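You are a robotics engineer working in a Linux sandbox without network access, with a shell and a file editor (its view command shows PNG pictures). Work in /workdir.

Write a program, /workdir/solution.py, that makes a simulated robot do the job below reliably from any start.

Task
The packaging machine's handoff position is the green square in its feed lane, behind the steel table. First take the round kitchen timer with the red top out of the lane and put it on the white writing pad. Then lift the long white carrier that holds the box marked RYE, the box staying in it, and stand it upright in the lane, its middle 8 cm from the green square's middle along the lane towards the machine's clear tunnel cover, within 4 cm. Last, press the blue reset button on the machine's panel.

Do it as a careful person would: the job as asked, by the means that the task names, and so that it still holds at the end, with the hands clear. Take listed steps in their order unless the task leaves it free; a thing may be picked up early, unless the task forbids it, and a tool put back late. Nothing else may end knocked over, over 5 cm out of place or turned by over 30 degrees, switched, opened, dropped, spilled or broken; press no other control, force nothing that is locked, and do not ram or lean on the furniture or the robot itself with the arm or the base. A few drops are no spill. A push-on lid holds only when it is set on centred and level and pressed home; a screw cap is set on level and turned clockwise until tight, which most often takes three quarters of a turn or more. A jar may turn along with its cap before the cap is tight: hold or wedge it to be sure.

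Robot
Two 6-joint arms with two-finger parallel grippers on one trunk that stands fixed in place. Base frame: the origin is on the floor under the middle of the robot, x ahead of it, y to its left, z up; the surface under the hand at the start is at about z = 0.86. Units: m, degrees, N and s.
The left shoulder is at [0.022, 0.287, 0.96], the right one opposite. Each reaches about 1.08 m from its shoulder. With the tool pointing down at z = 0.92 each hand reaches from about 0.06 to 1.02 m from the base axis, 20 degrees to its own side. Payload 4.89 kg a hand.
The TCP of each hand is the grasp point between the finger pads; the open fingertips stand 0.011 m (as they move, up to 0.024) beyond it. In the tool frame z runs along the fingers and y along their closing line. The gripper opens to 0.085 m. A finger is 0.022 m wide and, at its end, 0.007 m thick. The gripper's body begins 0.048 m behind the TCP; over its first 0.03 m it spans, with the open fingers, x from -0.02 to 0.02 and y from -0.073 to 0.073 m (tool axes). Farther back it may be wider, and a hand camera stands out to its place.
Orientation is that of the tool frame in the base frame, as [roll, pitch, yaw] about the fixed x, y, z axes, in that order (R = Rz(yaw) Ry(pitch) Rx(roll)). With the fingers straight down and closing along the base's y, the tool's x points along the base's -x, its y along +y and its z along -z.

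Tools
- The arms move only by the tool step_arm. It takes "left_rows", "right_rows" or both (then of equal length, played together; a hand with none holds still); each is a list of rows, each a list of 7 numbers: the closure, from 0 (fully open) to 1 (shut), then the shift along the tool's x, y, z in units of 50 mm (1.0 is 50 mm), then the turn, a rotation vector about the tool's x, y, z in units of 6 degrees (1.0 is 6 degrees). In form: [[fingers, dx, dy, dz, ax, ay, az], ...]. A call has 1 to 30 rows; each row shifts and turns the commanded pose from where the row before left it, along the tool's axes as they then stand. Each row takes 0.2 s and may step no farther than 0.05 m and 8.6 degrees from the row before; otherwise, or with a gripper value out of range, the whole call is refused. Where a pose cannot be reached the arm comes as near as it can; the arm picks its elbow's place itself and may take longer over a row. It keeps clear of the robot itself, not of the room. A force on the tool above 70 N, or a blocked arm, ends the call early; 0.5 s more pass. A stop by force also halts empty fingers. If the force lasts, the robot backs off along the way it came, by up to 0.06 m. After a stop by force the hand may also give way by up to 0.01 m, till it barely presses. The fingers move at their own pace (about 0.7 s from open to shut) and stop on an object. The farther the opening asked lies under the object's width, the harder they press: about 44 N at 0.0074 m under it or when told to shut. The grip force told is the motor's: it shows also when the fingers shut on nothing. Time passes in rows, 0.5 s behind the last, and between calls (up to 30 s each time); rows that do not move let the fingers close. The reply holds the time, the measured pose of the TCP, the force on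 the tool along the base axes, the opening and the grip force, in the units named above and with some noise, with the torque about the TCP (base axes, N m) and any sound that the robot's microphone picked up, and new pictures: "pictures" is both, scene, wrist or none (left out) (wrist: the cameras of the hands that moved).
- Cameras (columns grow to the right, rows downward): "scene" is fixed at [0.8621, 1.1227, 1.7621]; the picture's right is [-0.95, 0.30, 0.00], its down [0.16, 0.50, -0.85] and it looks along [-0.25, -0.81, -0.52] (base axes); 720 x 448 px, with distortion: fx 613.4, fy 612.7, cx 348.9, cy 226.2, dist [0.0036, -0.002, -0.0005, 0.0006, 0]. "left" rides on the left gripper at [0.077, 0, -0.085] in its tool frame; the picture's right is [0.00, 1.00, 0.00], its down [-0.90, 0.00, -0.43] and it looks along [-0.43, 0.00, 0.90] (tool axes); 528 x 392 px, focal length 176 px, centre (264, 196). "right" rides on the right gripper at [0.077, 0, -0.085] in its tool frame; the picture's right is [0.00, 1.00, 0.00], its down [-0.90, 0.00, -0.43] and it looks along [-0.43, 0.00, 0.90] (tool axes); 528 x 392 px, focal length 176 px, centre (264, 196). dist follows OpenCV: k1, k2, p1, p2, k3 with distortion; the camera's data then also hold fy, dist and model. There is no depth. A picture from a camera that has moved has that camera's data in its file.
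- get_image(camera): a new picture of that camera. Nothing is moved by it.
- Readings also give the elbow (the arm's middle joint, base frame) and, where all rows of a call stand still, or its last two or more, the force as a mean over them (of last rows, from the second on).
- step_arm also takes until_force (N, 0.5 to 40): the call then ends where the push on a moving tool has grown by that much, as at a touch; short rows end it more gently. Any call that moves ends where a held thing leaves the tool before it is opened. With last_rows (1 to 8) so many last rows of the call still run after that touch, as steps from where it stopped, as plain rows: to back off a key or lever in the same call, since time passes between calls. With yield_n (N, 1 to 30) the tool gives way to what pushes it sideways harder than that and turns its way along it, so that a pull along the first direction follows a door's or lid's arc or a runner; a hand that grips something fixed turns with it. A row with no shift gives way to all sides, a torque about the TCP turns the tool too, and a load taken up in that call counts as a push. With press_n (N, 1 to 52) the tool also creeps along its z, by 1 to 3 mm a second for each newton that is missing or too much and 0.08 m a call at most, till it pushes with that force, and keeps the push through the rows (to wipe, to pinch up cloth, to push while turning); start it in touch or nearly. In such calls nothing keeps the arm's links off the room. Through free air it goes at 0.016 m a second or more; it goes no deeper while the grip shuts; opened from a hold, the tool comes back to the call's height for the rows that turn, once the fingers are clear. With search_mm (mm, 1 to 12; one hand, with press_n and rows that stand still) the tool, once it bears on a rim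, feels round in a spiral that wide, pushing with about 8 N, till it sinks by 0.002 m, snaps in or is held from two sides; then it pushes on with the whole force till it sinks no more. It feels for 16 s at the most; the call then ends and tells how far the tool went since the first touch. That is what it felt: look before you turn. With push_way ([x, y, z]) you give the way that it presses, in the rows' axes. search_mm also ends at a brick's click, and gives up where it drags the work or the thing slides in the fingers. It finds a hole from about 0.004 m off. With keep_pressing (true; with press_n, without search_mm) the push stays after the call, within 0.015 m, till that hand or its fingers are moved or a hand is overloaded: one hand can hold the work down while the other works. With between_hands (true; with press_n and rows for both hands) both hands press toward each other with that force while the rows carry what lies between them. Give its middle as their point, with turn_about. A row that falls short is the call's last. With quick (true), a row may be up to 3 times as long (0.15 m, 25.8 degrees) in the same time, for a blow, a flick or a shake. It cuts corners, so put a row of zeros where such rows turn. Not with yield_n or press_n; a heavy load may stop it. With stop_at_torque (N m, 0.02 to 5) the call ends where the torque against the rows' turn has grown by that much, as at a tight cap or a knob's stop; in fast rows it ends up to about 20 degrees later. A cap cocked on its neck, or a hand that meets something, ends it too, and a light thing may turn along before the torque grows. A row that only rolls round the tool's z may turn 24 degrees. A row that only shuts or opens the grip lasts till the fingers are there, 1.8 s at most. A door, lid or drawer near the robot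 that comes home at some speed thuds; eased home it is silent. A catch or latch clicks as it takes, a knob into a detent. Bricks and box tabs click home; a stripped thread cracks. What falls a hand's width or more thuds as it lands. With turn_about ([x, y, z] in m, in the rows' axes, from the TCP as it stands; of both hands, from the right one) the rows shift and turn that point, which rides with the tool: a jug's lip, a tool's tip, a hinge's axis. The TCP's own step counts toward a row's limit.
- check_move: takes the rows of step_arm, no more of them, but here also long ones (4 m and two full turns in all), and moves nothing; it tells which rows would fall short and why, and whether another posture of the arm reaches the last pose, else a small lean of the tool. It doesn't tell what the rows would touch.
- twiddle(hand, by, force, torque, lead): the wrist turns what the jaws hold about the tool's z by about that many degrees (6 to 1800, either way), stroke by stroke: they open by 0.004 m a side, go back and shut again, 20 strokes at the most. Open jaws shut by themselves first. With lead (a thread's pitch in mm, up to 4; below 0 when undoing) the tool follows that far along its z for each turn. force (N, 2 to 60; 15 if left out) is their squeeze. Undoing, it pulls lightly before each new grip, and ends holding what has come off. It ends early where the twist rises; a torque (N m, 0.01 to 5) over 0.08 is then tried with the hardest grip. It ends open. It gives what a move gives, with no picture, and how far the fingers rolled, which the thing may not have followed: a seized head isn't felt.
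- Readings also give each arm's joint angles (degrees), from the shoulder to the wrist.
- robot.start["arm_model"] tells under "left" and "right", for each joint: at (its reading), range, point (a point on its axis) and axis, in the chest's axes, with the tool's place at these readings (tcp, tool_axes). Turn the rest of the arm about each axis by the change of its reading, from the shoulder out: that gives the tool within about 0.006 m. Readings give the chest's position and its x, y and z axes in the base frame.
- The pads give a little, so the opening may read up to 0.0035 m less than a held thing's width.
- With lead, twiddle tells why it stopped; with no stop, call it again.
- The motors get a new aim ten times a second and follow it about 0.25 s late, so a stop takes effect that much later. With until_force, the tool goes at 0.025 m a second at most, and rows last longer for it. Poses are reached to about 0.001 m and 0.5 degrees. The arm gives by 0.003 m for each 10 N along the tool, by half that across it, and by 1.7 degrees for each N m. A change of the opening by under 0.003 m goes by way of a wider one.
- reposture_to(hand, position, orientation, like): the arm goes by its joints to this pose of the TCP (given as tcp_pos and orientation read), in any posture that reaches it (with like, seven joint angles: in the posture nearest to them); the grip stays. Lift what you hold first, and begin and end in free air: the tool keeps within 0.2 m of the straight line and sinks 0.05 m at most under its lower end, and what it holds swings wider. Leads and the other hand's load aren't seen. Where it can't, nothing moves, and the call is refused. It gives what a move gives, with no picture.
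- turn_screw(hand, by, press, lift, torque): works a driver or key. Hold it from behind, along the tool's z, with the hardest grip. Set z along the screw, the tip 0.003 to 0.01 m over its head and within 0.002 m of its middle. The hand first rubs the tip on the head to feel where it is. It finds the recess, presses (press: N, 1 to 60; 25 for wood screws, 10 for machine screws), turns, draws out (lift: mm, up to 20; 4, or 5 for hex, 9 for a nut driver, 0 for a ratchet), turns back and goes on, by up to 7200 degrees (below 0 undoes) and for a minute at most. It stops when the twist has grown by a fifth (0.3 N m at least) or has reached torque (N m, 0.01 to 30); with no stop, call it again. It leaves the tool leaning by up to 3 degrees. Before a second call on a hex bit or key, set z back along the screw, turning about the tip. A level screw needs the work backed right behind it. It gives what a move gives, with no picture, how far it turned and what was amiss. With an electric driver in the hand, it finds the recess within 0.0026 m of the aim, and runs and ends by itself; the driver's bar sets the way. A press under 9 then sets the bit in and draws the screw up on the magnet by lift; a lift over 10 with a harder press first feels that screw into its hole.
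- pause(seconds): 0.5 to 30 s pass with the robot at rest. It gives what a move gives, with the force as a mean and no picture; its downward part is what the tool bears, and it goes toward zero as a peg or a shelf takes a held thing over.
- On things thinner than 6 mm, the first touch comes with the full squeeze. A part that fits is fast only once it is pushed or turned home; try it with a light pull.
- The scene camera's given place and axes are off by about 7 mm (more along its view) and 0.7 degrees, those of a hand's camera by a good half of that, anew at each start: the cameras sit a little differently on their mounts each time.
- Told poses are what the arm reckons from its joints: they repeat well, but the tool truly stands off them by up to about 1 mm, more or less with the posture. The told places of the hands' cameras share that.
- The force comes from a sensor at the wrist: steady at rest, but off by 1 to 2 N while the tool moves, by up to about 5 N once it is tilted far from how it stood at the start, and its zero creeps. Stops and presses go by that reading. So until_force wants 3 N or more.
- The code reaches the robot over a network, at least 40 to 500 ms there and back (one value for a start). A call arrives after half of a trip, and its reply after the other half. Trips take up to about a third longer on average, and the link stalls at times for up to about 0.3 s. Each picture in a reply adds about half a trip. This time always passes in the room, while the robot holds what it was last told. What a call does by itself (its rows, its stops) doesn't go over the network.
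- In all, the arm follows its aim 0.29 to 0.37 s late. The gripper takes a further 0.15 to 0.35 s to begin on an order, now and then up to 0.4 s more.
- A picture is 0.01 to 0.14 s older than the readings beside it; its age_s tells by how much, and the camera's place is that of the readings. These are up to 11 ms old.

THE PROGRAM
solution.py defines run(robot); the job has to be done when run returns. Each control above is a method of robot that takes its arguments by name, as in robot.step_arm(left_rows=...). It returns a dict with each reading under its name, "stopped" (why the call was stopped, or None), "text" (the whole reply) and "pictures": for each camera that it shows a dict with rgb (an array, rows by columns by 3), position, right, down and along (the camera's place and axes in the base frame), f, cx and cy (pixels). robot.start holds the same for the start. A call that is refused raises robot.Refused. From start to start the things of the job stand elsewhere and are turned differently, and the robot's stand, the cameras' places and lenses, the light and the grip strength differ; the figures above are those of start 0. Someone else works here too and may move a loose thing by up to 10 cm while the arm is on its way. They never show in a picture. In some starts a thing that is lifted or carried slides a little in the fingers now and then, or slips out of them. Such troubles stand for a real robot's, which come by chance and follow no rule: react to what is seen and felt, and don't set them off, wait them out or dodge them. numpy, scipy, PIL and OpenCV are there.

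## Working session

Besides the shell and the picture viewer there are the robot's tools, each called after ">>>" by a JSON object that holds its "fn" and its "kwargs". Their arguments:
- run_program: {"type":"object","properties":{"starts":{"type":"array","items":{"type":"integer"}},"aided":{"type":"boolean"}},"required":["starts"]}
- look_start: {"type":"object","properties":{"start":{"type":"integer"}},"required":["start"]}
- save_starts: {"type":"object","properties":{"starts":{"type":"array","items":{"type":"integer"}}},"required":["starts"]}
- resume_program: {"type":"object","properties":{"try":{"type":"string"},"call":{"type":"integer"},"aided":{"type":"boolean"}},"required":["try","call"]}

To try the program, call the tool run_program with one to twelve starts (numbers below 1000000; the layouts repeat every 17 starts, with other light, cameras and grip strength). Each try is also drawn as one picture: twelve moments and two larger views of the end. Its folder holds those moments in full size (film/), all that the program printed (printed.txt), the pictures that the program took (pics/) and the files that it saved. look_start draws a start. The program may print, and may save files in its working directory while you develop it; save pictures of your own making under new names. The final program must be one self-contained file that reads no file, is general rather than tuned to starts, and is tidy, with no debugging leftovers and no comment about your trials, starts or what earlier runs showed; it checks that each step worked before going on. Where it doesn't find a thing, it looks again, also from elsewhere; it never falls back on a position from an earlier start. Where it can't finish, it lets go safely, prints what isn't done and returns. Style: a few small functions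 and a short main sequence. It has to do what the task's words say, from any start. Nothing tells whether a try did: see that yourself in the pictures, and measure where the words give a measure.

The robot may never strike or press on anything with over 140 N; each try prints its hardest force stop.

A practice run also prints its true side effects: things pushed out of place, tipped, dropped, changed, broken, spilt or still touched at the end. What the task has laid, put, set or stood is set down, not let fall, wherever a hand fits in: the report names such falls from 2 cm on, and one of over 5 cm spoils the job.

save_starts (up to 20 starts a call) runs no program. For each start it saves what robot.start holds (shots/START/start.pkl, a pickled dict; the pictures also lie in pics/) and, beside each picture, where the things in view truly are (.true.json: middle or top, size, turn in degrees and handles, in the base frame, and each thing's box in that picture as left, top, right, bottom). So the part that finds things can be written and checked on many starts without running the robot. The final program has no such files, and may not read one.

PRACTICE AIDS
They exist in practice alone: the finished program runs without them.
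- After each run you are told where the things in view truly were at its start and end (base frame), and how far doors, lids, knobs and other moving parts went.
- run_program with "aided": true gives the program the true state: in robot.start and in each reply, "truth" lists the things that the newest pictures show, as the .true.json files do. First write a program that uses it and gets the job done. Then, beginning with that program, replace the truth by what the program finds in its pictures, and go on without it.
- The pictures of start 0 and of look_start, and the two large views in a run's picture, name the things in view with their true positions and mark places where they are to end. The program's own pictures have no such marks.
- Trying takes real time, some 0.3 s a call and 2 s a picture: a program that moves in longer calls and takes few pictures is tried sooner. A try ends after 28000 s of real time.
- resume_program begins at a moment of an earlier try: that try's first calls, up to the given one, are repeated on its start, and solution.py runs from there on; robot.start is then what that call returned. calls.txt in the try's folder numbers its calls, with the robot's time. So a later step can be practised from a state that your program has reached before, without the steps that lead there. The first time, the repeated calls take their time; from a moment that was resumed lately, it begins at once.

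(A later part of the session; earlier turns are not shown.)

```bash
cd /workdir && cut -c1-170 runs/007_start0/log.txt
```

```text
1 3.3 l [0.4496, 0.5506, 1.2195] [-180    0 -180] F [-0.7, 0.7, -0.9] M [-0.1, -0.11, 0.0] w 0.0853 0.0
2 get_image {'camera': 'scene'}
    find_pad [0.2799 0.2243 0.868  0.     0.     7.4412] {'pad': [1.68, 0.76]} ERR [-0.1  9.3]
3 7.7 r [0.2994, 0.2242, 1.1609] [180   8 180] F [0.3, -0.4, 0.2] M [0.07, 0.02, 0.01] w 0.0853 0.0
4 get_image {'camera': 'right'}
    find_pad [0.2801 0.2129 0.868  0.     0.     8.4087] {'pad': [2.04, 1.32]} ERR [ 0.1 -2.1]
5 get_image {'camera': 'scene'}
    fit_carrier [ 0.4669 -0.137   0.86    0.      0.      0.4984] {'carrier': 0.472} ERR [ 4.9 14. ]
6 12.2 r [0.4278, -0.1374, 1.1586] [180   8 180] F [-0.2, 0.0, -0.1] M [-0.01, -0.03, -0.01] w 0.0853 0.1
7 get_image {'camera': 'right'}
    fit_carrier [ 0.4624 -0.1513  0.86    0.      0.      0.2412] {'carrier': 0.694} ERR [ 0.4 -0.3]
8 get_image {'camera': 'scene'}
    find_lane [ 0.8788 -0.1986  0.9     0.      0.      0.1803] {'lane': 0.204} ERR [-1.2 21.4]
9 16.8 r [0.8203, -0.1975, 1.1609] [-179    8 -180] F [-0.2, 0.3, 0.0] M [-0.05, -0.03, 0.0] w 0.0853 0.0
10 get_image {'camera': 'right'}
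    find_lane [ 0.881  -0.2205  0.9     0.      0.      0.1642] {'lane': 0.631} ERR [ 1.  -0.5]
11 18.6 l [0.4506, 0.5496, 1.2194] [-180    0 -180] F [-0.4, 0.1, -0.5] M [-0.01, -0.06, -0.01] w 0.0853 0.1
12 19.7 r [0.8199, -0.2201, 1.1596] [180   8 180] F [-0.1, 0.1, 0.1] M [-0.01, -0.01, -0.01] w 0.0853 0.1
13 get_image {'camera': 'right'}
    find_timer [ 0.91   -0.2625  0.9     0.      0.      0.    ] {'timer': [0.06, 0.063]} ERR [1.  1.5]
14 get_image {'camera': 'right'}
    clear_axes  {'room': [0.02, 15.0]} 
17 22.9 r [0.9099, -0.2623, 1.0358] [-180   15 -179] F [-0.6, -0.1, 0.5] M [0.02, -0.08, 0.0] w 0.0853 0.0
18 get_image {'camera': 'right'}
    find_timer [ 0.9085 -0.2625  0.9     0.      0.      0.    ] {'timer': [0.06, 0.066]} ERR [-0.5  1.5]
19 24.9 r [0.9092, -0.2625, 0.9949] [-180   15 -179] F [-0.5, 0.1, -0.2] M [0.0, -0.11, 0.0] w 0.0853 0.1
20 28.9 r [0.909, -0.2625, 0.9211] [ 180   15 -179] F [0.0, 0.3, 0.3] M [-0.02, 0.0, 0.01] w 0.0853 0.0
21 31.6 r [0.9088, -0.2625, 0.9221] [ 180   15 -179] F [0.1, 0.3, 0.1] M [-0.06, 0.02, 0.0] w 0.0615 44.2
22 33.5 r [0.9088, -0.2626, 1.0344] [ 180   15 -179] F [0.4, -0.3, -1.6] M [0.05, 0.04, 0.01] w 0.0615 43.5
         TRUE kitchen timer [0.909, -0.263, 1.03] -173.0 0
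23 38.4 r [0.5873, 0.0951, 1.035] [-180   15 -160] F [-0.2, -0.5, -1.4] M [0.08, -0.03, 0.03] w 0.0615 43.5
         TRUE kitchen timer [0.587, 0.095, 1.03] -154.0 0
24 41.9 r [0.3355, 0.0931, 1.0358] [-180   15 -160] F [-0.1, 0.2, -1.3] M [-0.01, -0.01, -0.01] w 0.0615 43.4
         TRUE kitchen timer [0.336, 0.093, 1.031] -154.0 0
25 44.0 r [0.2803, 0.2135, 1.0799] [-180   15 -160] F [-0.2, 0.1, -1.7] M [0.0, -0.05, -0.01] w 0.0615 42.9
         TRUE kitchen timer [0.281, 0.213, 1.075] -154.0 1
26 get_image {'camera': 'right'}
    find_pad [0.2804 0.2151 0.868  0.     0.     8.3704] {'pad': [2.21, 0.94]} ERR [0.4 0.1]
    clear_axes  {'room': [0.02, 15.0]} 
29 47.2 r [0.2813, 0.2149, 0.9589] [-180   15 -149] F [0.1, -0.3, -0.9] M [0.03, 0.04, 0.02] w 0.0615 42.8
         TRUE kitchen timer [0.282, 0.215, 0.954] -143.0 1
30 53.0 r [0.2813, 0.2152, 0.8904] [-180   15 -149] F [-0.1, 0.3, -1.2] M [-0.03, -0.01, 0.0] w 0.0615 42.4
     ! stopped in row 25 (right hand): the force on the tool changed by as much as was asked; the commanded pose now 
         TRUE kitchen timer [0.282, 0.215, 0.886] -143.0 1
31 55.0 r [0.28, 0.2147, 0.8905] [-180   15 -149] F [0.3, 0.3, 0.3] M [-0.03, 0.05, -0.01] w 0.0853 0.1
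32 57.5 r [0.28, 0.2145, 1.0802] [-180   15 -149] F [0.3, -0.3, -0.2] M [0.06, 0.03, 0.0] w 0.0853 0.1
33 59.4 r [0.3002, 0.2154, 1.1597] [ 180    8 -180] F [-0.1, 0.2, 0.1] M [-0.03, -0.04, -0.02] w 0.0853 0.1
34 get_image {'camera': 'right'}
    find_timer [0.2815 0.2145 0.864  0.     0.     0.    ] {'timer': [0.06, 0.06]} ERR [-0.5 -0.5]
35 61.0 r [0.3, 0.2146, 1.1607] [180   8 180] F [0.0, -0.4, -0.4] M [0.05, -0.02, 0.0] w 0.0853 0.0
36 get_image {'camera': 'right'}
    find_pad [0.2808 0.2132 0.868  0.     0.     8.4725] {'pad': [2.06, 1.33]} ERR [ 0.8 -1.8]
37 65.5 r [0.4597, -0.3362, 1.1397] [ 180   15 -179] F [0.0, 0.1, 0.4] M [0.0, 0.02, 0.0] w 0.0853 0.1
38 69.4 l [0.4576, 0.0365, 1.0506] [-180   30 -180] F [-0.4, 1.8, -1.2] M [-0.2, -0.13, -0.15] w 0.0405 0.1
38 69.4 r [0.4602, -0.3366, 1.0628] [-180   15 -180] F [-0.1, 0.1, 0.0] M [0.0, -0.02, 0.01] w 0.0401 0.0
39 get_image {'camera': 'left'}
40 get_image {'camera': 'right'}
    fit_carrier [ 0.4617 -0.1506  0.86    0.      0.     -0.0052] {'carrier': 0.404} ERR [-0.3  0.4]
41 72.0 l [0.4575, 0.0396, 1.0247] [180  30 180] F [-0.3, 1.0, -0.5] M [-0.1, -0.05, -0.08] w 0.0405 0.1
41 72.0 r [0.4575, -0.3356, 1.038] [180  15 180] F [-0.1, 0.0, 0.3] M [0.01, -0.01, 0.02] w 0.0401 0.0
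42 75.9 l [0.4578, 0.0379, 0.956] [-180   30  180] F [-0.6, 1.4, -0.6] M [-0.16, -0.11, -0.11] w 0.0405 0.1
42 75.9 r [0.4573, -0.3352, 0.9679] [-180   15  180] F [0.3, 0.2, 0.4] M [-0.02, 0.04, 0.01] w 0.0401 0.1
43 78.0 l [0.4578, 0.0381, 0.9561] [-180   30  180] F [-0.6, 2.2, -0.3] M [-0.09, -0.42, -0.1] w 0.0082 43.7
43 78.0 r [0.4571, -0.3355, 0.9679] [-180   15  180] F [0.5, -1.4, 0.5] M [-0.03, 0.4, -0.04] w 0.0082 43.3
44 79.4 l [0.4581, 0.0381, 0.9885] [-180   30 -180] F [-0.6, 4.3, -6.4] M [0.01, -0.28, -0.15] w 0.0082 43.8
44 79.4 r [0.4572, -0.3354, 1.0009] [-180   15 -180] F [0.3, -2.5, -5.2] M [-0.14, 0.16, -0.07] w 0.0082 43.9
         TRUE walled loaf carrier [0.462, -0.151, 0.962] 0.0 0
         TRUE small rye bread box [0.467, -0.15, 0.953] -90.0 0
45 80.5 l [0.4573, 0.0469, 0.9905] [-180   30 -180] F [-0.6, 5.7, -6.4] M [-0.07, -0.23, -0.12] w 0.0082 43.6
45 80.5 r [0.4579, -0.3269, 1.0027] [-180   15 -180] F [-0.1, -4.6, -5.1] M [-0.08, 0.07, 0.14] w 0.0082 43.7
         TRUE walled loaf carrier [0.462, -0.143, 0.964] 0.0 0
         TRUE small rye bread box [0.467, -0.141, 0.955] -90.0 0
46 83.9 l [0.6789, 0.0478, 0.9911] [-180   30 -180] F [0.3, 3.4, -6.1] M [-0.11, 0.21, -0.03] w 0.0082 44.2
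46 83.9 r [0.6787, -0.3257, 1.0028] [-180   15  180] F [-0.6, -2.4, -5.5] M [-0.02, -0.3, 0.12] w 0.0082 44.4
         TRUE walled loaf carrier [0.683, -0.142, 0.964] 0.0 0
         TRUE small rye bread box [0.688, -0.14, 0.955] -90.0 0
47 85.8 l [0.6787, 0.0479, 1.0753] [-180   30 -180] F [-0.5, 1.2, -6.8] M [-0.01, -0.18, -0.1] w 0.0082 44.1
47 85.8 r [0.6786, -0.3257, 1.087] [180  15 180] F [-0.1, -0.1, -5.7] M [-0.04, 0.0, 0.03] w 0.0082 43.8
         TRUE walled loaf carrier [0.683, -0.142, 1.048] 0.0 0
         TRUE small rye bread box [0.688, -0.14, 1.039] -90.0 0
48 88.7 l [0.8735, 0.0497, 1.0764] [-180   30 -180] F [-0.8, 4.0, -6.6] M [-0.08, -0.57, -0.14] w 0.0082 43.9
48 88.7 r [0.874, -0.3235, 1.0885] [-180   15 -180] F [-0.1, -2.3, -4.2] M [0.05, 0.41, 0.01] w 0.0082 44.2
         TRUE walled loaf carrier [0.878, -0.14, 1.049] 0.0 0
         TRUE small rye bread box [0.883, -0.138, 1.04] -90.0 0
49 94.0 l [0.8745, 0.0493, 0.9963] [-180   30  180] F [-1.0, 1.5, -5.7] M [-0.13, 0.04, -0.15] w 0.0082 44.1
49 94.0 r [0.8739, -0.3242, 1.0079] [180  15 180] F [0.5, 0.1, -4.4] M [0.02, -0.08, -0.09] w 0.0082 43.9
     ! stopped in row 23 (right hand): the force on the tool changed by as much as was asked; the commanded pose now 
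         TRUE walled loaf carrier [0.879, -0.14, 0.969] 0.0 0
         TRUE small rye bread box [0.884, -0.139, 0.96] -90.0 0
50 95.7 l [0.8739, 0.0493, 0.9962] [-180   30 -180] F [-1.1, 1.8, -6.2] M [-0.15, -0.65, -0.14] w 0.0082 43.6
     ! stopped in row 4 (left hand): the force on the tool changed by as much as was asked; the commanded pose now li
51 97.2 r [0.8739, -0.3243, 1.008] [-180   15 -180] F [0.2, -0.1, -4.4] M [-0.01, -0.07, -0.03] w 0.0082 44.2
     ! stopped in row 4 (right hand): the force on the tool changed by as much as was asked; the commanded pose now l
52 99.3 l [0.874, 0.0493, 0.9964] [-180   30 -180] F [-0.5, 1.2, -0.4] M [-0.14, -0.08, -0.11] w 0.0405 0.0
52 99.3 r [0.874, -0.3243, 1.008] [ 180   15 -180] F [0.4, 0.0, 0.0] M [0.02, 0.03, -0.01] w 0.0405 0.1
53 101.0 l [0.874, 0.0492, 1.0802] [-180   30 -180] F [-1.0, 1.9, -1.0] M [-0.22, -0.18, -0.16] w 0.0405 0.1
53 101.0 r [0.8741, -0.3241, 1.0796] [ 180   15 -180] F [0.2, 0.3, -0.2] M [-0.03, 0.01, -0.04] w 0.0405 0.0
54 102.1 l [0.8731, 0.0485, 1.0902] [-180   30 -180] F [-0.6, 2.1, -0.3] M [-0.25, -0.1, -0.17] w 0.0405 0.1
54 102.1 r [0.8737, -0.3258, 1.1032] [ 180   15 -180] F [0.1, 0.3, -0.3] M [-0.03, -0.01, -0.01] w 0.0405 0.2
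55 get_image {'camera': 'left'}
56 get_image {'camera': 'right'}
    fit_carrier [ 0.8786 -0.1395  0.9     0.      0.      0.0387] {'carrier': 0.411} ERR [-0.4  0.5]
57 106.9 r [0.4493, -0.5488, 1.2189] [ 180    1 -180] F [0.3, 0.0, 0.1] M [0.01, 0.05, -0.01] w 0.0853 0.0
58 108.9 l [0.8429, 0.0489, 1.1298] [-180   30 -180] F [-0.7, 1.2, -1.2] M [-0.13, -0.17, -0.12] w 0.0853 0.0
59 112.8 l [0.8828, 0.0272, 1.1292] [125   0  75] F [0.1, 1.1, -0.9] M [-0.11, -0.07, -0.14] w 0.0853 0.0
60 get_image {'camera': 'left'}
    find_button [1.0473 0.0204 1.0428] {'button': [0.635, 474.0]} ERR [1.3 0.4 2.8]
61 114.7 l [0.9628, 0.0181, 1.0715] [125   0  75] F [-1.0, 1.8, -1.7] M [-0.18, -0.25, -0.21] w 0.0853 0.1
62 get_image {'camera': 'left'}
    find_button [1.0473 0.0203 1.0421] {'button': [0.651, 454.0]} ERR [1.3 0.3 2.1]
63 117.7 l [0.963, 0.0184, 1.0711] [125   0  75] F [-1.2, 1.5, -1.1] M [-0.12, -0.19, -0.14] w 0.0 35.5
64 119.6 l [1.0023, 0.0185, 1.0509] [125   0  75] F [-0.3, 1.9, -1.1] M [-0.17, -0.13, -0.22] w 0.0 35.1
65 124.3 l [1.0265, 0.0188, 1.0514] [125   0  76] F [-3.5, 1.8, -1.0] M [-0.14, -0.13, -0.14] w 0.0 35.7
     ! heard: click
     ! stopped in row 20 (left hand): the force on the tool changed by as much as was asked; the commanded pose now l
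         TRUE packaging machine reset button [1.057, 0.02, 1.04] None None
66 125.8 l [0.9734, 0.0189, 1.0602] [125   0  75] F [-0.7, 2.0, 0.1] M [-0.12, -0.02, -0.22] w 0.0 35.4
         TRUE packaging machine reset button [1.054, 0.02, 1.04] None None
67 127.5 l [0.8832, 0.0176, 1.1508] [125   0  75] F [-0.6, 1.7, -1.5] M [-0.15, -0.18, -0.19] w 0.0 35.6
68 132.1 l [0.4486, 0.5483, 1.2228] [180   0 180] F [-0.4, 0.3, 0.0] M [-0.03, -0.07, 0.0] w 0.0853 0.1
68 132.1 r [0.4503, -0.5491, 1.2195] [ 180    0 -180] F [-0.2, 0.1, -0.3] M [0.0, -0.01, 0.01] w 0.0853 0.2
```

View /workdir/runs/007_start0/film.png

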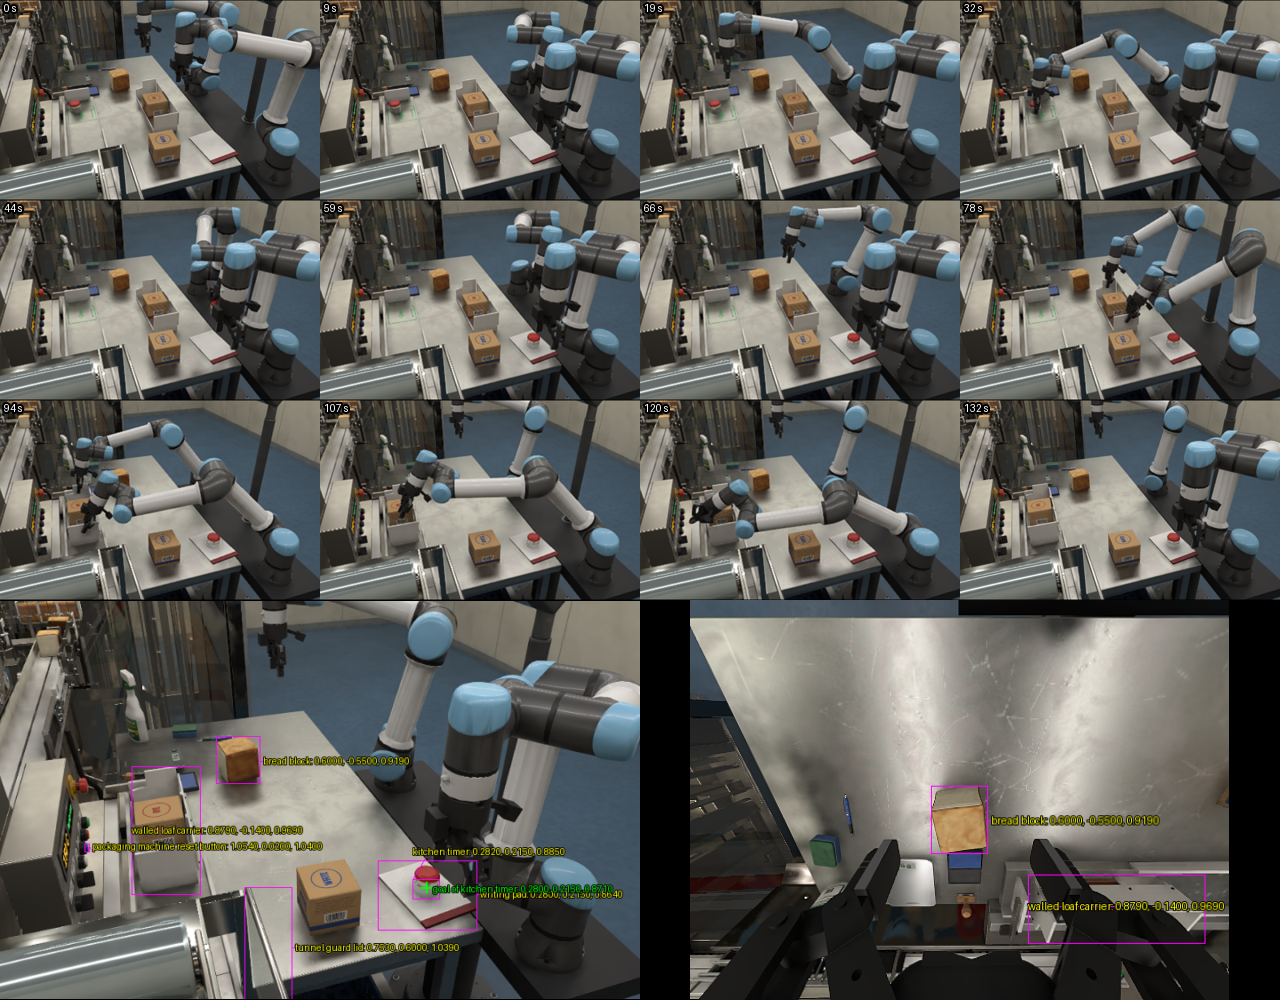

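>>> {"fn": "run_program", "kwargs": {"starts": [2,3,8,12], "aided": true}}

```text
start 2: the program ran to its end; ended at 152 s after 81 calls; force stops 0; side effects: none; picture: runs/008_start2/film.png
truly, at the start (base frame, m): kitchen timer middle [0.911, -0.39, 0.917], turned -118.0 degrees; writing pad middle [0.296, -0.054, 0.864], turned 102.0 degrees; walled loaf carrier middle [0.612, -0.251, 0.929], turned 0.0 degrees; packaging machine handoff position top [0.88, -0.32, 0.9], turned -90.0 degrees; packaging machine reset button middle [1.054, -0.08, 1.04], slid to -0.0 (shut 0.0, open 0.004); bread block middle [0.6, -0.65, 0.919]; small rye bread box middle [0.617, -0.25, 0.92], turned -90.0 degrees; feed pusher middle [0.913, -0.479, 0.949], slid to 0.0 (shut 0.0, open 1.28); small white bread box middle [0.687, 0.11, 0.915], turned -92.0 degrees; dial middle [0.911, -0.39, 0.948], turned to 0.0 degrees (shut 0.0, open 355.0); ink pad middle [0.82, -0.635, 0.868], turned -90.0 degrees
truly, at the end (base frame, m): kitchen timer middle [0.296, -0.053, 0.885], turned -98.0 degrees; writing pad middle [0.296, -0.054, 0.864], turned 102.0 degrees; walled loaf carrier middle [0.877, -0.244, 0.969], turned 0.0 degrees; packaging machine reset button middle [1.054, -0.08, 1.04], slid to -0.0 (shut 0.0, open 0.004); bread block middle [0.6, -0.65, 0.919]
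truly, parts that move: packaging machine reset button slides from 0 (shut) to 4 (open) mm: -0 at the start, -0 to 3.4 on the way, -0 at the end; feed pusher slides from 0 (shut) to 1280 (open) mm: 0 at the start, 0 to 0 on the way, 0 at the end; dial turns from 0 (shut) to 355 (open) degrees: 0 at the start, 0 to 0 on the way, 0 at the end; tunnel guard lid turns from 0 (shut) to 195 (open) degrees: -0 at the start, -0 to -0 on the way, -0 at the end; tool drawer slides from 0 (shut) to 360 (open) mm: 0 at the start, 0 to 0 on the way, 0 at the end; packaging machine emergency stop slides from 0 (shut) to 8 (open) mm: 0 at the start, 0 to 0 on the way, 0 at the end; packaging machine start button slides from 0 (shut) to 4 (open) mm: -0 at the start, -0 to -0 on the way, -0 at the end; packaging machine stop button slides from 0 (shut) to 4 (open) mm: -0 at the start, -0 to -0 on the way, -0 at the end

start 3: the program ran to its end; ended at 132 s after 67 calls; force stops 0; side effects: none; picture: runs/008_start3/film.png
truly, at the start (base frame, m): kitchen timer middle [0.909, -0.341, 0.917], turned 132.0 degrees; writing pad middle [0.322, -0.007, 0.864], turned -113.0 degrees; walled loaf carrier middle [0.545, -0.314, 0.929], turned 0.0 degrees; packaging machine handoff position top [0.88, -0.27, 0.9], turned -90.0 degrees; packaging machine reset button middle [1.054, -0.03, 1.04], slid to -0.0 (shut 0.0, open 0.004); small rye bread box middle [0.55, -0.313, 0.92], turned -90.0 degrees; bread block middle [0.6, -0.6, 0.919]; small white bread box middle [0.62, 0.047, 0.915], turned -92.0 degrees; feed pusher middle [0.913, -0.429, 0.949], slid to 0.0 (shut 0.0, open 1.28)
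truly, at the end (base frame, m): kitchen timer middle [0.323, -0.007, 0.885], turned -173.0 degrees; writing pad middle [0.322, -0.007, 0.864], turned -113.0 degrees; walled loaf carrier middle [0.877, -0.189, 0.969], turned -1.0 degrees; packaging machine reset button middle [1.054, -0.03, 1.04], slid to -0.0 (shut 0.0, open 0.004); bread block middle [0.6, -0.6, 0.919]
truly, parts that move: packaging machine reset button slides from 0 (shut) to 4 (open) mm: -0 at the start, -0 to 3.6 on the way, -0 at the end; feed pusher slides from 0 (shut) to 1280 (open) mm: 0 at the start, 0 to 0 on the way, 0 at the end; tunnel guard lid turns from 0 (shut) to 195 (open) degrees: -0 at the start, -0 to -0 on the way, -0 at the end; tool drawer slides from 0 (shut) to 360 (open) mm: 0 at the start, 0 to 0 on the way, 0 at the end; dial turns from 0 (shut) to 355 (open) degrees: 0 at the start, 0 to 0.1 on the way, 0 at the end; packaging machine emergency stop slides from 0 (shut) to 8 (open) mm: 0 at the start, 0 to 0 on the way, 0 at the end; packaging machine start button slides from 0 (shut) to 4 (open) mm: -0 at the start, -0 to -0 on the way, -0 at the end; packaging machine stop button slides from 0 (shut) to 4 (open) mm: -0 at the start, -0 to -0 on the way, -0 at the end

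start 8: the program ran to its end; ended at 128 s after 81 calls; force stops 0; side effects: none; picture: runs/008_start8/film.png
truly, at the start (base frame, m): kitchen timer middle [0.864, -0.125, 0.917], turned -47.0 degrees; writing pad middle [0.367, 0.227, 0.864], turned -53.0 degrees; walled loaf carrier middle [0.631, -0.001, 0.929], turned 0.0 degrees; packaging machine handoff position top [0.88, -0.07, 0.9], turned -90.0 degrees; packaging machine reset button middle [1.054, 0.17, 1.04], slid to -0.0 (shut 0.0, open 0.004); small rye bread box middle [0.636, 0.0, 0.92], turned -90.0 degrees; bread block middle [0.6, -0.4, 0.919]
truly, at the end (base frame, m): kitchen timer middle [0.369, 0.23, 0.885], turned 27.0 degrees; writing pad middle [0.367, 0.227, 0.864], turned -53.0 degrees; walled loaf carrier middle [0.879, 0.009, 0.969], turned 0.0 degrees; packaging machine reset button middle [1.054, 0.17, 1.04], slid to -0.0 (shut 0.0, open 0.004); bread block middle [0.6, -0.4, 0.919]; pen middle [0.63, -0.71, 0.865], turned -6.0 degrees; small white bread box middle [0.706, 0.36, 0.915], turned -92.0 degrees
truly, parts that move: packaging machine reset button slides from 0 (shut) to 4 (open) mm: -0 at the start, -0 to 3.4 on the way, -0 at the end; tunnel guard lid turns from 0 (shut) to 195 (open) degrees: -0 at the start, -0 to -0 on the way, -0 at the end; tool drawer slides from 0 (shut) to 360 (open) mm: 0 at the start, 0 to 0 on the way, 0 at the end; dial turns from 0 (shut) to 355 (open) degrees: 0 at the start, 0 to 0 on the way, 0 at the end; feed pusher slides from 0 (shut) to 1280 (open) mm: 0 at the start, 0 to 0 on the way, 0 at the end; packaging machine emergency stop slides from 0 (shut) to 8 (open) mm: 0 at the start, 0 to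 0 on the way, 0 at the end; packaging machine start button slides from 0 (shut) to 4 (open) mm: -0 at the start, -0 to -0 on the way, -0 at the end; packaging machine stop button slides from 0 (shut) to 4 (open) mm: -0 at the start, -0 to -0 on the way, -0 at the end

start 12: the program ran to its end; ended at 127 s after 68 calls; force stops 0; side effects: none; picture: runs/008_start12/film.png
truly, at the start (base frame, m): kitchen timer middle [0.827, -0.402, 0.917], turned -40.0 degrees; writing pad middle [0.301, 0.16, 0.864], turned -145.0 degrees; walled loaf carrier middle [0.589, -0.251, 0.929], turned 0.0 degrees; packaging machine handoff position top [0.88, -0.32, 0.9], turned -90.0 degrees; packaging machine reset button middle [1.054, -0.08, 1.04], slid to -0.0 (shut 0.0, open 0.004); small rye bread box middle [0.594, -0.25, 0.92], turned -90.0 degrees; small white bread box middle [0.664, 0.11, 0.915], turned -92.0 degrees; dial middle [0.827, -0.402, 0.948], turned to 0.0 degrees (shut 0.0, open 355.0)
truly, at the end (base frame, m): kitchen timer middle [0.304, 0.159, 0.885], turned 32.0 degrees; writing pad middle [0.301, 0.16, 0.864], turned -145.0 degrees; walled loaf carrier middle [0.878, -0.243, 0.969], turned 1.0 degrees; packaging machine reset button middle [1.054, -0.08, 1.04], slid to -0.0 (shut 0.0, open 0.004); bread block middle [0.6, -0.65, 0.919]; tunnel guard lid middle [0.753, 0.5, 1.039], turned to -0.0 degrees (shut 0.0, open 195.0)
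truly, parts that move: packaging machine reset button slides from 0 (shut) to 4 (open) mm: -0 at the start, -0 to 3.5 on the way, -0 at the end; dial turns from 0 (shut) to 355 (open) degrees: 0 at the start, 0 to 0.2 on the way, 0.2 at the end; tunnel guard lid turns from 0 (shut) to 195 (open) degrees: -0 at the start, -0 to -0 on the way, -0 at the end; packaging machine emergency stop slides from 0 (shut) to 8 (open) mm: 0 at the start, 0 to 0 on the way, 0 at the end; feed pusher slides from 0 (shut) to 1280 (open) mm: 0 at the start, 0 to 0 on the way, 0 at the end; packaging machine start button slides from 0 (shut) to 4 (open) mm: -0 at the start, -0 to -0 on the way, -0 at the end; packaging machine stop button slides from 0 (shut) to 4 (open) mm: -0 at the start, -0 to -0 on the way, -0 at the end; counter clear button slides from 0 (shut) to 4 (open) mm: -0 at the start, -0 to -0 on the way, -0 at the end
```

```bash
cd /workdir && cat > short.sh <<'E'
sed -E "s/ M \[[^]]*\]//; s/walled loaf //; s/the force on the tool changed.*/touch/; s/  +/ /g" runs/$1/log.txt | grep -v "get_image\|rye bread" | cut -c1-140
E
sh short.sh 008_start2 | sed -n 14,110p
```

```text
 clear_axes {'room': [0.013, 15.0]} 
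17 23.0 r [0.91, -0.3913, 1.0358] [180 15 147] F [2.0, 0.2, 0.2] w 0.0852 0.1
 find_timer [ 0.91 -0.39 0.9 0. 0. 0. ] {'timer': [0.063, 0.063]} ERR [-1. 0.]
19 25.1 r [0.9106, -0.3905, 0.9951] [180 15 147] F [1.5, 0.3, 0.0] w 0.0852 0.0
20 29.1 r [0.9097, -0.39, 0.9201] [180 15 147] F [1.7, 0.2, -0.3] w 0.0852 0.1
 TRUE kitchen timer [0.854, -0.355, 0.917] -119.0 0
21 31.9 r [0.9099, -0.3904, 0.9266] [180 15 147] F [-1.5, 1.3, 10.4] w 0.0 29.5
22 34.6 r [0.9098, -0.3904, 0.9267] [-180 15 147] F [1.5, 0.3, -0.4] w 0.0852 0.2
23 37.1 r [0.9098, -0.3897, 1.0732] [-180 15 147] F [2.0, 0.7, -0.5] w 0.0852 0.2
24 38.3 r [0.9099, -0.3896, 1.0801] [180 15 147] F [1.6, -0.1, -0.4] w 0.0852 0.0
25 40.2 r [0.8196, -0.3896, 1.1595] [-180 8 180] F [0.5, -0.1, 0.1] w 0.0852 0.1
 find_timer [ 0.853 -0.357 0.9 0. 0. 0. ] {'timer': [0.057, 0.063]} ERR [-1. -2.]
 clear_axes {'room': [0.02, 15.0]} 
30 43.7 r [0.8531, -0.3577, 1.0351] [-180 15 178] F [1.2, 0.4, 0.2] w 0.0852 0.0
 find_timer [ 0.853 -0.3555 0.9 0. 0. 0. ] {'timer': [0.06, 0.063]} ERR [-1. -0.5]
32 45.8 r [0.8533, -0.355, 0.9951] [-180 15 178] F [1.3, 0.0, 0.5] w 0.0852 0.0
33 49.7 r [0.8532, -0.3551, 0.9208] [180 15 178] F [1.3, 0.4, 1.1] w 0.0852 0.1
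34 51.9 r [0.8532, -0.3553, 0.9213] [180 15 178] F [1.5, -0.1, 3.2] w 0.0632 35.4
35 53.9 r [0.8531, -0.3555, 1.0341] [180 15 178] F [1.1, 0.2, -1.9] w 0.0632 34.6
 TRUE kitchen timer [0.854, -0.355, 1.03] -119.0 0
36 57.8 r [0.7378, -0.007, 1.0364] [ 180 15 -160] F [1.0, 0.4, -1.0] w 0.0628 34.2
 TRUE kitchen timer [0.739, -0.006, 1.032] -97.0 1
37 60.8 r [0.4889, -0.0052, 1.0339] [ 180 15 -160] F [1.6, 0.3, -0.7] w 0.0628 34.7
 TRUE kitchen timer [0.49, -0.004, 1.03] -97.0 0
38 63.6 r [0.2952, -0.0534, 1.0792] [-180 15 -160] F [1.8, 0.0, -0.9] w 0.0628 34.0
 TRUE kitchen timer [0.296, -0.052, 1.075] -97.0 1
 find_pad [ 0.2956 -0.0544 0.868 0. 0. 101.6611] {'pad': [2.33, 1.73]} ERR [-0.4 -0.4]
 clear_axes {'room': [0.02, 15.0]} 
42 66.8 r [0.2953, -0.0541, 0.9599] [ 180 15 -161] F [1.1, -0.2, -0.6] w 0.0628 33.8
 TRUE kitchen timer [0.296, -0.053, 0.956] -98.0 1
43 72.7 r [0.2952, -0.0537, 0.8901] [ 180 15 -161] F [1.3, -0.4, -0.7] w 0.0624 33.2
 ! stopped in row 26 (right hand): touch
 TRUE kitchen timer [0.296, -0.053, 0.886] -98.0 1
44 74.7 r [0.2951, -0.0537, 0.8902] [ 180 15 -161] F [1.2, 0.2, 0.8] w 0.0848 0.0
45 77.3 r [0.2942, -0.0537, 1.08] [ 180 15 -161] F [1.6, 0.2, 1.2] w 0.0848 0.0
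46 78.8 r [0.3001, -0.054, 1.1598] [180 8 180] F [1.4, 0.0, 0.1] w 0.0848 0.0
 find_timer [ 0.2965 -0.0525 0.864 0. 0. 0. ] {'timer': [0.06, 0.06]} ERR [0.5 0.5]
48 80.5 r [0.3001, -0.0521, 1.1599] [180 8 180] F [0.9, 0.3, 0.0] w 0.0848 0.1
 find_pad [ 0.2952 -0.0543 0.868 0. 0. 101.1312] {'pad': [2.29, 1.63]} ERR [-0.8 -0.3]
50 84.8 r [0.6073, -0.4364, 1.1394] [-180 15 180] F [1.3, 0.2, 0.1] w 0.0848 0.0
51 89.2 l [0.6081, -0.0631, 1.0503] [-180 30 180] F [-2.2, -0.6, -0.2] w 0.0404 0.1
51 89.2 r [0.607, -0.4365, 1.0635] [-180 15 180] F [1.3, 0.4, 1.6] w 0.0396 0.1
 fit_carrier [ 0.6116 -0.2513 0.86 0. 0. 0.1301] {'carrier': 0.429} ERR [-0.4 -0.3]
54 91.9 l [0.6071, -0.0626, 1.0258] [-180 30 -180] F [-1.7, -0.8, -0.5] w 0.0404 0.0
54 91.9 r [0.6081, -0.436, 1.0385] [ 180 15 -180] F [1.1, 0.7, 0.8] w 0.0396 0.1
55 95.9 l [0.607, -0.0628, 0.9535] [-180 30 -180] F [-2.0, 0.0, 0.1] w 0.0404 0.1
55 95.9 r [0.6081, -0.4361, 0.9688] [ 180 15 -180] F [1.1, 0.7, 0.5] w 0.0396 0.1
56 98.1 l [0.607, -0.0625, 0.9535] [ 180 30 -180] F [-2.8, 0.8, 1.0] w 0.008 35.9
56 98.1 r [0.6079, -0.4365, 0.9688] [-180 15 180] F [2.2, -2.7, 0.2] w 0.008 36.0
57 99.5 l [0.6074, -0.0623, 0.9884] [ 180 30 -180] F [-2.1, -0.5, -6.8] w 0.008 35.2
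57 99.5 r [0.608, -0.4363, 1.0034] [180 15 180] F [1.8, 0.2, -4.7] w 0.008 35.8
 TRUE carrier [0.612, -0.251, 0.964] 0.0 0
58 100.7 l [0.6083, -0.0514, 0.9886] [180 30 180] F [-2.9, 0.4, -5.6] w 0.008 36.4
58 100.7 r [0.6072, -0.4253, 1.0033] [180 15 180] F [3.2, 0.3, -4.7] w 0.008 36.3
 TRUE carrier [0.612, -0.24, 0.964] 0.0 0
59 102.5 l [0.6794, -0.0514, 0.9904] [-180 30 -180] F [-2.7, -0.6, 3.7] w 0.0088 35.4
59 102.5 r [0.6768, -0.425, 1.0017] [-178 14 -179] F [1.8, 0.6, -10.3] w 0.0096 34.5
 TRUE carrier [0.681, -0.244, 0.945] 0.0 5
60 104.4 l [0.6789, -0.0532, 1.074] [-179 30 -179] F [-1.1, -4.7, -1.2] w 0.0088 35.6
60 104.4 r [0.6769, -0.4269, 1.0866] [-178 15 -179] F [1.1, 4.1, -10.3] w 0.01 35.5
 TRUE carrier [0.681, -0.246, 1.03] 0.0 5
61 107.4 l [0.8741, -0.0552, 1.0728] [-179 30 -179] F [-1.3, -4.1, -0.4] w 0.0088 35.8
61 107.4 r [0.8724, -0.429, 1.0866] [-178 15 -179] F [1.2, 4.5, -10.1] w 0.01 35.7
 TRUE carrier [0.876, -0.248, 1.029] 0.0 5
62 111.0 l [0.8737, -0.054, 1.0301] [-179 30 -179] F [-1.5, -3.7, -0.5] w 0.0088 36.0
62 111.0 r [0.8735, -0.428, 1.0411] [-176 14 -179] F [1.1, 2.7, -10.0] w 0.0084 35.4
 ! stopped in row 14 (left hand): touch
 TRUE carrier [0.877, -0.246, 0.985] 0.0 5
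63 112.8 l [0.8741, -0.054, 1.0301] [-179 30 -179] F [-1.7, -1.5, 0.2] w 0.0088 36.3
 ! stopped in row 5 (left hand): touch
64 116.0 r [0.8732, -0.4275, 1.0212] [-178 14 -179] F [0.8, 0.8, -2.8] w 0.008 35.5
 TRUE carrier [0.877, -0.244, 0.975] 0.0 2
65 118.2 l [0.8733, -0.0523, 1.0302] [180 30 180] F [-1.6, -0.5, -0.6] w 0.0396 0.1
65 118.2 r [0.8732, -0.4273, 1.0211] [-176 14 -179] F [1.9, 0.5, 0.0] w 0.0396 0.1
 TRUE carrier [0.877, -0.244, 0.969] 0.0 0
66 119.7 l [0.8736, -0.0526, 1.0797] [180 30 180] F [-2.0, -0.3, -0.6] w 0.0396 0.1
66 119.7 r [0.8733, -0.4276, 1.0797] [-176 14 -179] F [1.5, 0.5, 0.2] w 0.0396 0.1
67 120.9 l [0.8738, -0.0523, 1.0896] [-180 30 -180] F [-1.9, -0.5, -0.3] w 0.0396 0.0
67 120.9 r [0.8717, -0.4267, 1.1032] [-180 15 -180] F [1.7, 0.7, 0.2] w 0.0396 0.1
 fit_carrier [ 0.876 -0.2449 0.9 0. 0. 0.4148] {'carrier': 0.424} ERR [-1. -0.9]
70 127.1 l [0.4499, 0.5488, 1.2219] [ 180 0 -180] F [0.0, -0.3, -0.1] w 0.0852 0.0
71 129.1 r [0.842, -0.4264, 1.1431] [-180 15 -180] F [2.3, 0.4, 0.5] w 0.0852 0.0
72 132.7 r [0.8832, -0.0693, 1.1298] [125 0 105] F [3.8, 0.9, 4.3] w 0.0852 0.0
 find_button [ 1.0478 -0.0799 1.0426] {'button': [0.632, 466.0]} ERR [1.8 0.1 2.6]
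74 134.8 r [0.9637, -0.0786, 1.0715] [125 0 105] F [3.9, 1.0, 5.0] w 0.0852 0.0
 find_button [ 1.0478 -0.08 1.0425] {'button': [0.639, 455.0]} ERR [ 1.8 -0. 2.5]
76 137.6 r [0.9639, -0.0788, 1.0714] [125 0 105] F [4.1, 1.2, 4.7] w 0.0 29.1
77 139.6 r [1.0032, -0.0779, 1.0515] [125 0 105] F [4.0, 0.9, 5.0] w 0.0 29.7
78 144.5 r [1.0264, -0.0785, 1.0508] [125 0 105] F [0.4, 0.5, 5.8] w 0.0 29.1
 ! heard: click
 ! stopped in row 20 (right hand): touch
 TRUE packaging machine reset button [1.057, -0.08, 1.04] None None
79 146.1 r [0.9748, -0.0781, 1.0604] [125 0 105] F [3.8, 0.6, 4.6] w 0.0 29.1
 TRUE packaging machine reset button [1.054, -0.08, 1.04] None None
80 147.8 r [0.8839, -0.0785, 1.1517] [125 0 105] F [3.9, 0.9, 4.9] w 0.0 28.7
81 152.2 l [0.4504, 0.5504, 1.221] [ 180 0 -180] F [0.1, -0.2, 0.1] w 0.0852 0.0
81 152.2 r [0.4492, -0.5491, 1.22] [180 0 180] F [0.7, 0.2, 0.3] w 0.0852 0.0
```

```bash
cd /workdir && sh short.sh 008_start8 | sed -n 1,50p; sh short.sh 008_start3 | sed -n 14,85p
```

```text
1 2.8 l [0.4497, 0.5504, 1.22] [-180 0 180] F [-0.2, -0.3, 0.0] w 0.0852 0.0
 find_pad [ 0.3629 0.2364 0.868 0. 0. 306.8208] {'pad': [1.99, 1.5]} ERR [-4.1 9.4]
3 6.9 r [0.3231, 0.236, 1.1595] [ 180 8 -180] F [-0.1, 0.4, 0.0] w 0.0852 0.0
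 find_pad [ 0.3676 0.2277 0.868 0. 0. 307.4016] {'pad': [2.09, 1.37]} ERR [0.6 0.7]
 fit_carrier [ 0.625 0.0077 0.86 0. 0. -0.2907] {'carrier': 0.548} ERR [-6. 8.7]
6 11.1 r [0.5848, 0.0078, 1.1599] [ 180 8 -180] F [-0.5, 0.5, -0.5] w 0.0852 0.1
 fit_carrier [0.6319 0.0003 0.86 0. 0. 0.0775] {'carrier': 0.742} ERR [0.9 1.3]
 find_lane [ 0.8725 -0.0631 0.9 0. 0. -0.3946] {'lane': 0.574} ERR [-7.5 6.9]
9 13.8 r [0.7872, -0.0783, 1.1607] [ 180 8 -180] F [-0.1, 0.4, -0.5] w 0.0852 0.1
 find_lane [ 0.8822 -0.0694 0.9 0. 0. -0.0809] {'lane': 0.606} ERR [2.2 0.6]
11 15.0 l [0.4499, 0.5501, 1.22] [-180 0 180] F [0.3, -0.3, 0.1] w 0.0852 0.1
12 15.9 r [0.7912, -0.0825, 1.1601] [-180 8 -180] F [0.3, 0.3, -0.4] w 0.0852 0.1
 find_timer [ 0.8635 -0.1245 0.9 0. 0. 0. ] {'timer': [0.06, 0.06]} ERR [-0.5 0.5]
 clear_axes {'room': [0.02, 15.0]} 
17 17.7 r [0.8639, -0.1242, 1.0363] [-180 15 175] F [0.0, 1.1, -0.8] w 0.0852 0.1
 find_timer [ 0.862 -0.1245 0.9 0. 0. 0. ] {'timer': [0.06, 0.063]} ERR [-2. 0.5]
19 19.1 r [0.8621, -0.1251, 0.9951] [180 15 175] F [-0.1, 0.5, -0.7] w 0.0852 0.1
20 22.8 r [0.8615, -0.1248, 0.9199] [-180 15 175] F [0.4, 0.4, -0.5] w 0.0852 0.0
 TRUE kitchen timer [0.912, -0.154, 0.917] -46.0 0
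21 25.7 r [0.8608, -0.1251, 0.9256] [180 15 175] F [-2.6, -0.8, 9.2] w 0.0 35.8
22 28.2 r [0.861, -0.1253, 0.9251] [180 15 175] F [-0.1, 0.4, -0.7] w 0.0847 0.0
23 30.3 r [0.8614, -0.1241, 1.0743] [180 15 175] F [0.2, 0.9, -1.2] w 0.0847 0.0
24 31.2 r [0.8608, -0.124, 1.0806] [180 15 175] F [0.2, 1.0, -1.0] w 0.0847 0.0
25 32.5 r [0.8099, -0.1287, 1.1593] [-180 8 180] F [0.5, 0.0, -0.7] w 0.0847 0.0
 find_timer [ 0.913 -0.1515 0.9 0. 0. 0. ] {'timer': [0.06, 0.063]} ERR [1. 2.5]
 clear_axes {'room': [0.007, 15.0]} 
30 35.1 r [0.9126, -0.1512, 1.0355] [180 15 134] F [0.4, 0.3, -0.6] w 0.0847 0.2
 find_timer [ 0.9115 -0.153 0.9 0. 0. 0. ] {'timer': [0.06, 0.065]} ERR [-0.5 1. ]
32 36.6 r [0.9122, -0.1532, 0.995] [180 15 134] F [0.3, 0.7, -0.4] w 0.0847 0.1
33 40.5 r [0.9117, -0.1533, 0.9204] [-180 15 134] F [0.5, 0.4, -0.2] w 0.0847 0.0
34 42.4 r [0.9114, -0.1533, 0.9203] [-180 15 134] F [0.3, 0.3, -0.2] w 0.0636 43.1
35 44.0 r [0.9114, -0.153, 1.0345] [-180 15 134] F [0.3, 0.4, -2.8] w 0.0636 43.0
 TRUE kitchen timer [0.912, -0.153, 1.031] -46.0 0
36 48.1 r [0.6872, 0.1803, 1.0352] [-180 15 -160] F [0.3, 0.3, -3.0] w 0.0631 42.4
 TRUE kitchen timer [0.688, 0.181, 1.032] 20.0 0
37 50.4 r [0.5059, 0.2468, 1.036] [-180 15 -160] F [-0.1, 0.5, -2.6] w 0.0631 42.7
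 TRUE kitchen timer [0.507, 0.247, 1.033] 20.0 0
38 52.3 r [0.3684, 0.2269, 1.0789] [ 180 15 -160] F [0.1, 1.0, -2.5] w 0.0631 42.5
 TRUE kitchen timer [0.369, 0.227, 1.076] 20.0 1
 find_pad [ 0.3683 0.2288 0.868 0. 0. 307.2624] {'pad': [2.21, 0.95]} ERR [1.3 1.8]
 clear_axes {'room': [0.02, 15.0]} 
42 54.3 r [0.368, 0.2291, 0.9585] [-180 15 -153] F [0.1, 0.5, -2.4] w 0.0631 42.2
 TRUE kitchen timer [0.369, 0.23, 0.955] 27.0 0
43 60.1 r [0.3674, 0.2286, 0.8887] [-180 15 -153] F [0.2, 0.9, -1.9] w 0.0631 41.6
 ! stopped in row 26 (right hand): touch
 TRUE kitchen timer [0.369, 0.229, 0.885] 27.0 0
44 61.8 r [0.3675, 0.2287, 0.8887] [-180 15 -153] F [0.1, 0.7, 0.2] w 0.0852 0.0
45 64.1 r [0.3669, 0.2286, 1.0799] [-180 15 -153] F [-0.2, 0.7, -0.8] w 0.0852 0.1
46 65.6 r [0.3285, 0.2284, 1.16] [180 8 180] F [0.5, 0.0, -0.3] w 0.0852 0.0
 find_timer [0.3685 0.2295 0.864 0. 0. 0. ] {'timer': [0.06, 0.06]} ERR [-0.5 -0.5]
 clear_axes {'room': [0.014, 25.0]} 
17 22.5 r [0.9073, -0.3411, 1.0351] [180 25 148] F [-2.0, -0.2, 1.8] w 0.0851 0.0
 find_timer [ 0.907 -0.339 0.9 0. 0. 0. ] {'timer': [0.063, 0.063]} ERR [-2. 2.]
19 24.3 r [0.9069, -0.3389, 0.9951] [180 25 148] F [-2.6, -0.1, 2.2] w 0.0851 0.0
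20 28.2 r [0.9073, -0.3389, 0.9207] [-180 25 148] F [-2.5, -0.1, 1.9] w 0.0851 0.1
21 30.3 r [0.9071, -0.3385, 0.9215] [-180 25 148] F [-1.8, -0.3, 4.4] w 0.062 29.8
22 32.2 r [0.9071, -0.3388, 1.0337] [-180 25 149] F [-2.3, -0.4, -0.6] w 0.062 29.7
 TRUE kitchen timer [0.91, -0.34, 1.029] 132.0 0
23 36.0 r [0.6704, -0.068, 1.0353] [-180 25 -160] F [-2.3, -1.6, -1.4] w 0.0617 29.7
 TRUE kitchen timer [0.673, -0.067, 1.03] -174.0 1
24 38.9 r [0.4217, -0.0667, 1.0334] [ 180 25 -160] F [-2.7, -1.2, -1.4] w 0.0617 29.8
 TRUE kitchen timer [0.424, -0.066, 1.028] -173.0 0
25 41.0 r [0.3205, -0.0054, 1.0792] [-180 25 -160] F [-2.8, -2.1, -1.2] w 0.0617 29.5
 TRUE kitchen timer [0.323, -0.005, 1.074] -174.0 0
 find_pad [ 0.321 -0.0074 0.868 0. 0. 246.5994] {'pad': [1.83, 1.37, 0.37, -0.12]} ERR [-1. -0.4]
 clear_axes {'room': [0.02, 25.0]} 
29 44.0 r [0.3207, -0.0074, 0.9599] [ 180 25 -159] F [-2.5, -1.4, -0.9] w 0.0617 30.4
 TRUE kitchen timer [0.323, -0.007, 0.955] -173.0 0
30 49.9 r [0.3203, -0.0074, 0.8905] [ 180 25 -159] F [-2.3, -1.6, 0.5] w 0.0617 29.5
 ! stopped in row 26 (right hand): touch
 TRUE kitchen timer [0.323, -0.006, 0.885] -173.0 0
31 51.8 r [0.3203, -0.0074, 0.8905] [ 180 25 -159] F [-2.6, -1.5, 0.8] w 0.0851 0.0
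32 54.2 r [0.3191, -0.008, 1.0798] [ 180 25 -159] F [-2.9, -1.4, 0.0] w 0.0851 0.0
33 55.9 r [0.3003, -0.0069, 1.1603] [180 8 180] F [-0.7, -0.4, 0.4] w 0.0851 0.1
 find_timer [ 0.322 -0.006 0.864 0. 0. 0. ] {'timer': [0.057, 0.057]} ERR [-1. 1.]
35 57.4 r [0.2999, -0.0056, 1.1601] [-180 8 180] F [-1.4, -0.3, 0.4] w 0.0851 0.1
 find_pad [ 0.3221 -0.0069 0.868 0. 0. 246.7294] {'pad': [1.8, 1.2]} ERR [0.1 0.1]
37 61.6 r [0.5414, -0.497, 1.1359] [180 15 180] F [-1.4, -0.5, 0.3] w 0.0851 0.0
38 66.1 l [0.5401, -0.1239, 1.0505] [180 30 180] F [0.3, 1.2, 0.0] w 0.0396 0.0
38 66.1 r [0.539, -0.4971, 1.0624] [180 15 179] F [-1.8, -0.9, 0.7] w 0.0409 0.1
 fit_carrier [ 0.5448 -0.3143 0.86 0. 0. -0.0106] {'carrier': 0.423} ERR [-0.2 -0.3]
41 68.5 l [0.5421, -0.1255, 1.0255] [-179 30 -180] F [0.5, 1.1, 0.1] w 0.0396 0.0
41 68.5 r [0.5405, -0.4987, 1.0378] [180 15 180] F [-1.1, -0.6, 0.5] w 0.0403 0.1
42 72.4 l [0.5405, -0.1245, 0.9556] [ 180 30 -180] F [0.5, 1.2, 0.6] w 0.0396 0.0
42 72.4 r [0.5409, -0.4989, 0.9682] [-180 15 180] F [-2.2, -0.6, 1.2] w 0.0403 0.0
43 74.7 l [0.5404, -0.1254, 0.9553] [180 30 180] F [0.8, -1.7, 0.5] w 0.0079 29.6
43 74.7 r [0.5407, -0.4985, 0.9683] [ 180 15 -180] F [-2.0, 2.6, 2.3] w 0.0079 29.9
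44 77.2 l [0.5414, -0.1254, 1.1099] [180 30 180] F [0.2, 1.6, -6.0] w 0.0079 29.2
44 77.2 r [0.5412, -0.4986, 1.1225] [ 180 15 -180] F [-0.8, -0.9, -4.7] w 0.0079 29.2
 TRUE carrier [0.546, -0.314, 1.083] 0.0 0
45 79.5 l [0.5443, 0.0027, 1.1094] [180 30 179] F [0.4, 1.3, -5.4] w 0.0079 29.6
45 79.5 r [0.5405, -0.3705, 1.1217] [-180 15 180] F [-0.4, -1.2, -4.5] w 0.0079 30.2
 TRUE carrier [0.547, -0.186, 1.083] -1.0 0
46 82.7 l [0.6803, 0.0007, 1.1096] [-180 30 180] F [-1.1, -0.6, -4.9] w 0.0079 30.2
46 82.7 r [0.6754, -0.372, 1.1226] [-180 15 180] F [-0.9, 0.6, -6.0] w 0.0079 29.5
 TRUE carrier [0.682, -0.188, 1.082] -1.0 1
47 85.6 l [0.8752, -0.0006, 1.1091] [-180 30 179] F [-0.7, -1.4, -5.3] w 0.0079 30.0
47 85.6 r [0.8699, -0.3732, 1.122] [-180 15 180] F [-1.2, 1.4, -4.9] w 0.0079 29.7
 TRUE carrier [0.877, -0.189, 1.081] -1.0 1
48 92.5 l [0.8756, -0.0008, 0.9993] [180 30 179] F [-0.1, -0.2, -5.2] w 0.0079 30.0
48 92.5 r [0.8708, -0.3738, 1.0092] [180 15 180] F [-0.6, 0.7, -3.9] w 0.0079 29.5
 ! stopped in row 30 (left hand): touch
 TRUE carrier [0.877, -0.189, 0.97] -1.0 1
49 94.1 l [0.8764, -0.0007, 0.9995] [180 30 179] F [-0.2, -1.1, -5.0] w 0.0079 29.4
 ! stopped in row 4 (left hand): touch
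50 95.7 r [0.8705, -0.3736, 1.0087] [180 15 179] F [-1.6, 0.2, -2.8] w 0.0079 29.5
 ! stopped in row 4 (right hand): touch
51 98.7 l [0.8755, -0.0008, 0.9992] [180 30 179] F [0.0, 1.4, 0.4] w 0.0396 0.1
51 98.7 r [0.8704, -0.3734, 1.0078] [-180 15 179] F [-1.9, -0.5, 1.3] w 0.0396 0.1
52 100.3 l [0.8756, -0.0005, 1.0797] [180 30 179] F [0.8, 0.4, -0.2] w 0.0396 0.2
52 100.3 r [0.8706, -0.3736, 1.0805] [-180 15 179] F [-1.8, -0.5, 0.6] w 0.0396 0.1
53 101.4 l [0.8755, -0.0007, 1.0901] [-180 30 179] F [0.0, 0.8, -0.1] w 0.0396 0.0
53 101.4 r [0.871, -0.3747, 1.1023] [180 15 179] F [-2.2, -0.3, 0.4] w 0.0396 0.1
 fit_carrier [ 0.8773 -0.1885 0.9 0. 0. -0.7953] {'carrier': 0.408} ERR [0.3 0.5]
56 107.1 l [0.4474, 0.549, 1.2191] [-180 0 -180] F [0.9, 0.2, 0.1] w 0.0848 0.0
57 109.0 r [0.841, -0.3748, 1.1423] [-180 15 179] F [-1.9, -0.5, -0.3] w 0.0848 0.0
58 112.5 r [0.8843, -0.0181, 1.1304] [125 0 104] F [-5.1, -2.5, 0.7] w 0.0848 0.1
 find_button [ 1.0486 -0.0282 1.0413] {'button': [0.621, 498.0]} ERR [2.6 1.8 1.3]
60 114.5 r [0.9648, -0.027, 1.0693] [125 0 104] F [-5.1, -2.3, 2.0] w 0.0848 0.1
 find_button [ 1.0486 -0.0287 1.0414] {'button': [0.64, 469.0]} ERR [2.6 1.3 1.4]
62 117.3 r [0.9642, -0.0265, 1.0699] [125 0 104] F [-5.0, -2.2, 1.7] w 0.0 23.9
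63 119.2 r [1.0042, -0.0267, 1.0503] [125 0 104] F [-5.5, -2.0, 1.3] w 0.0 25.2
```

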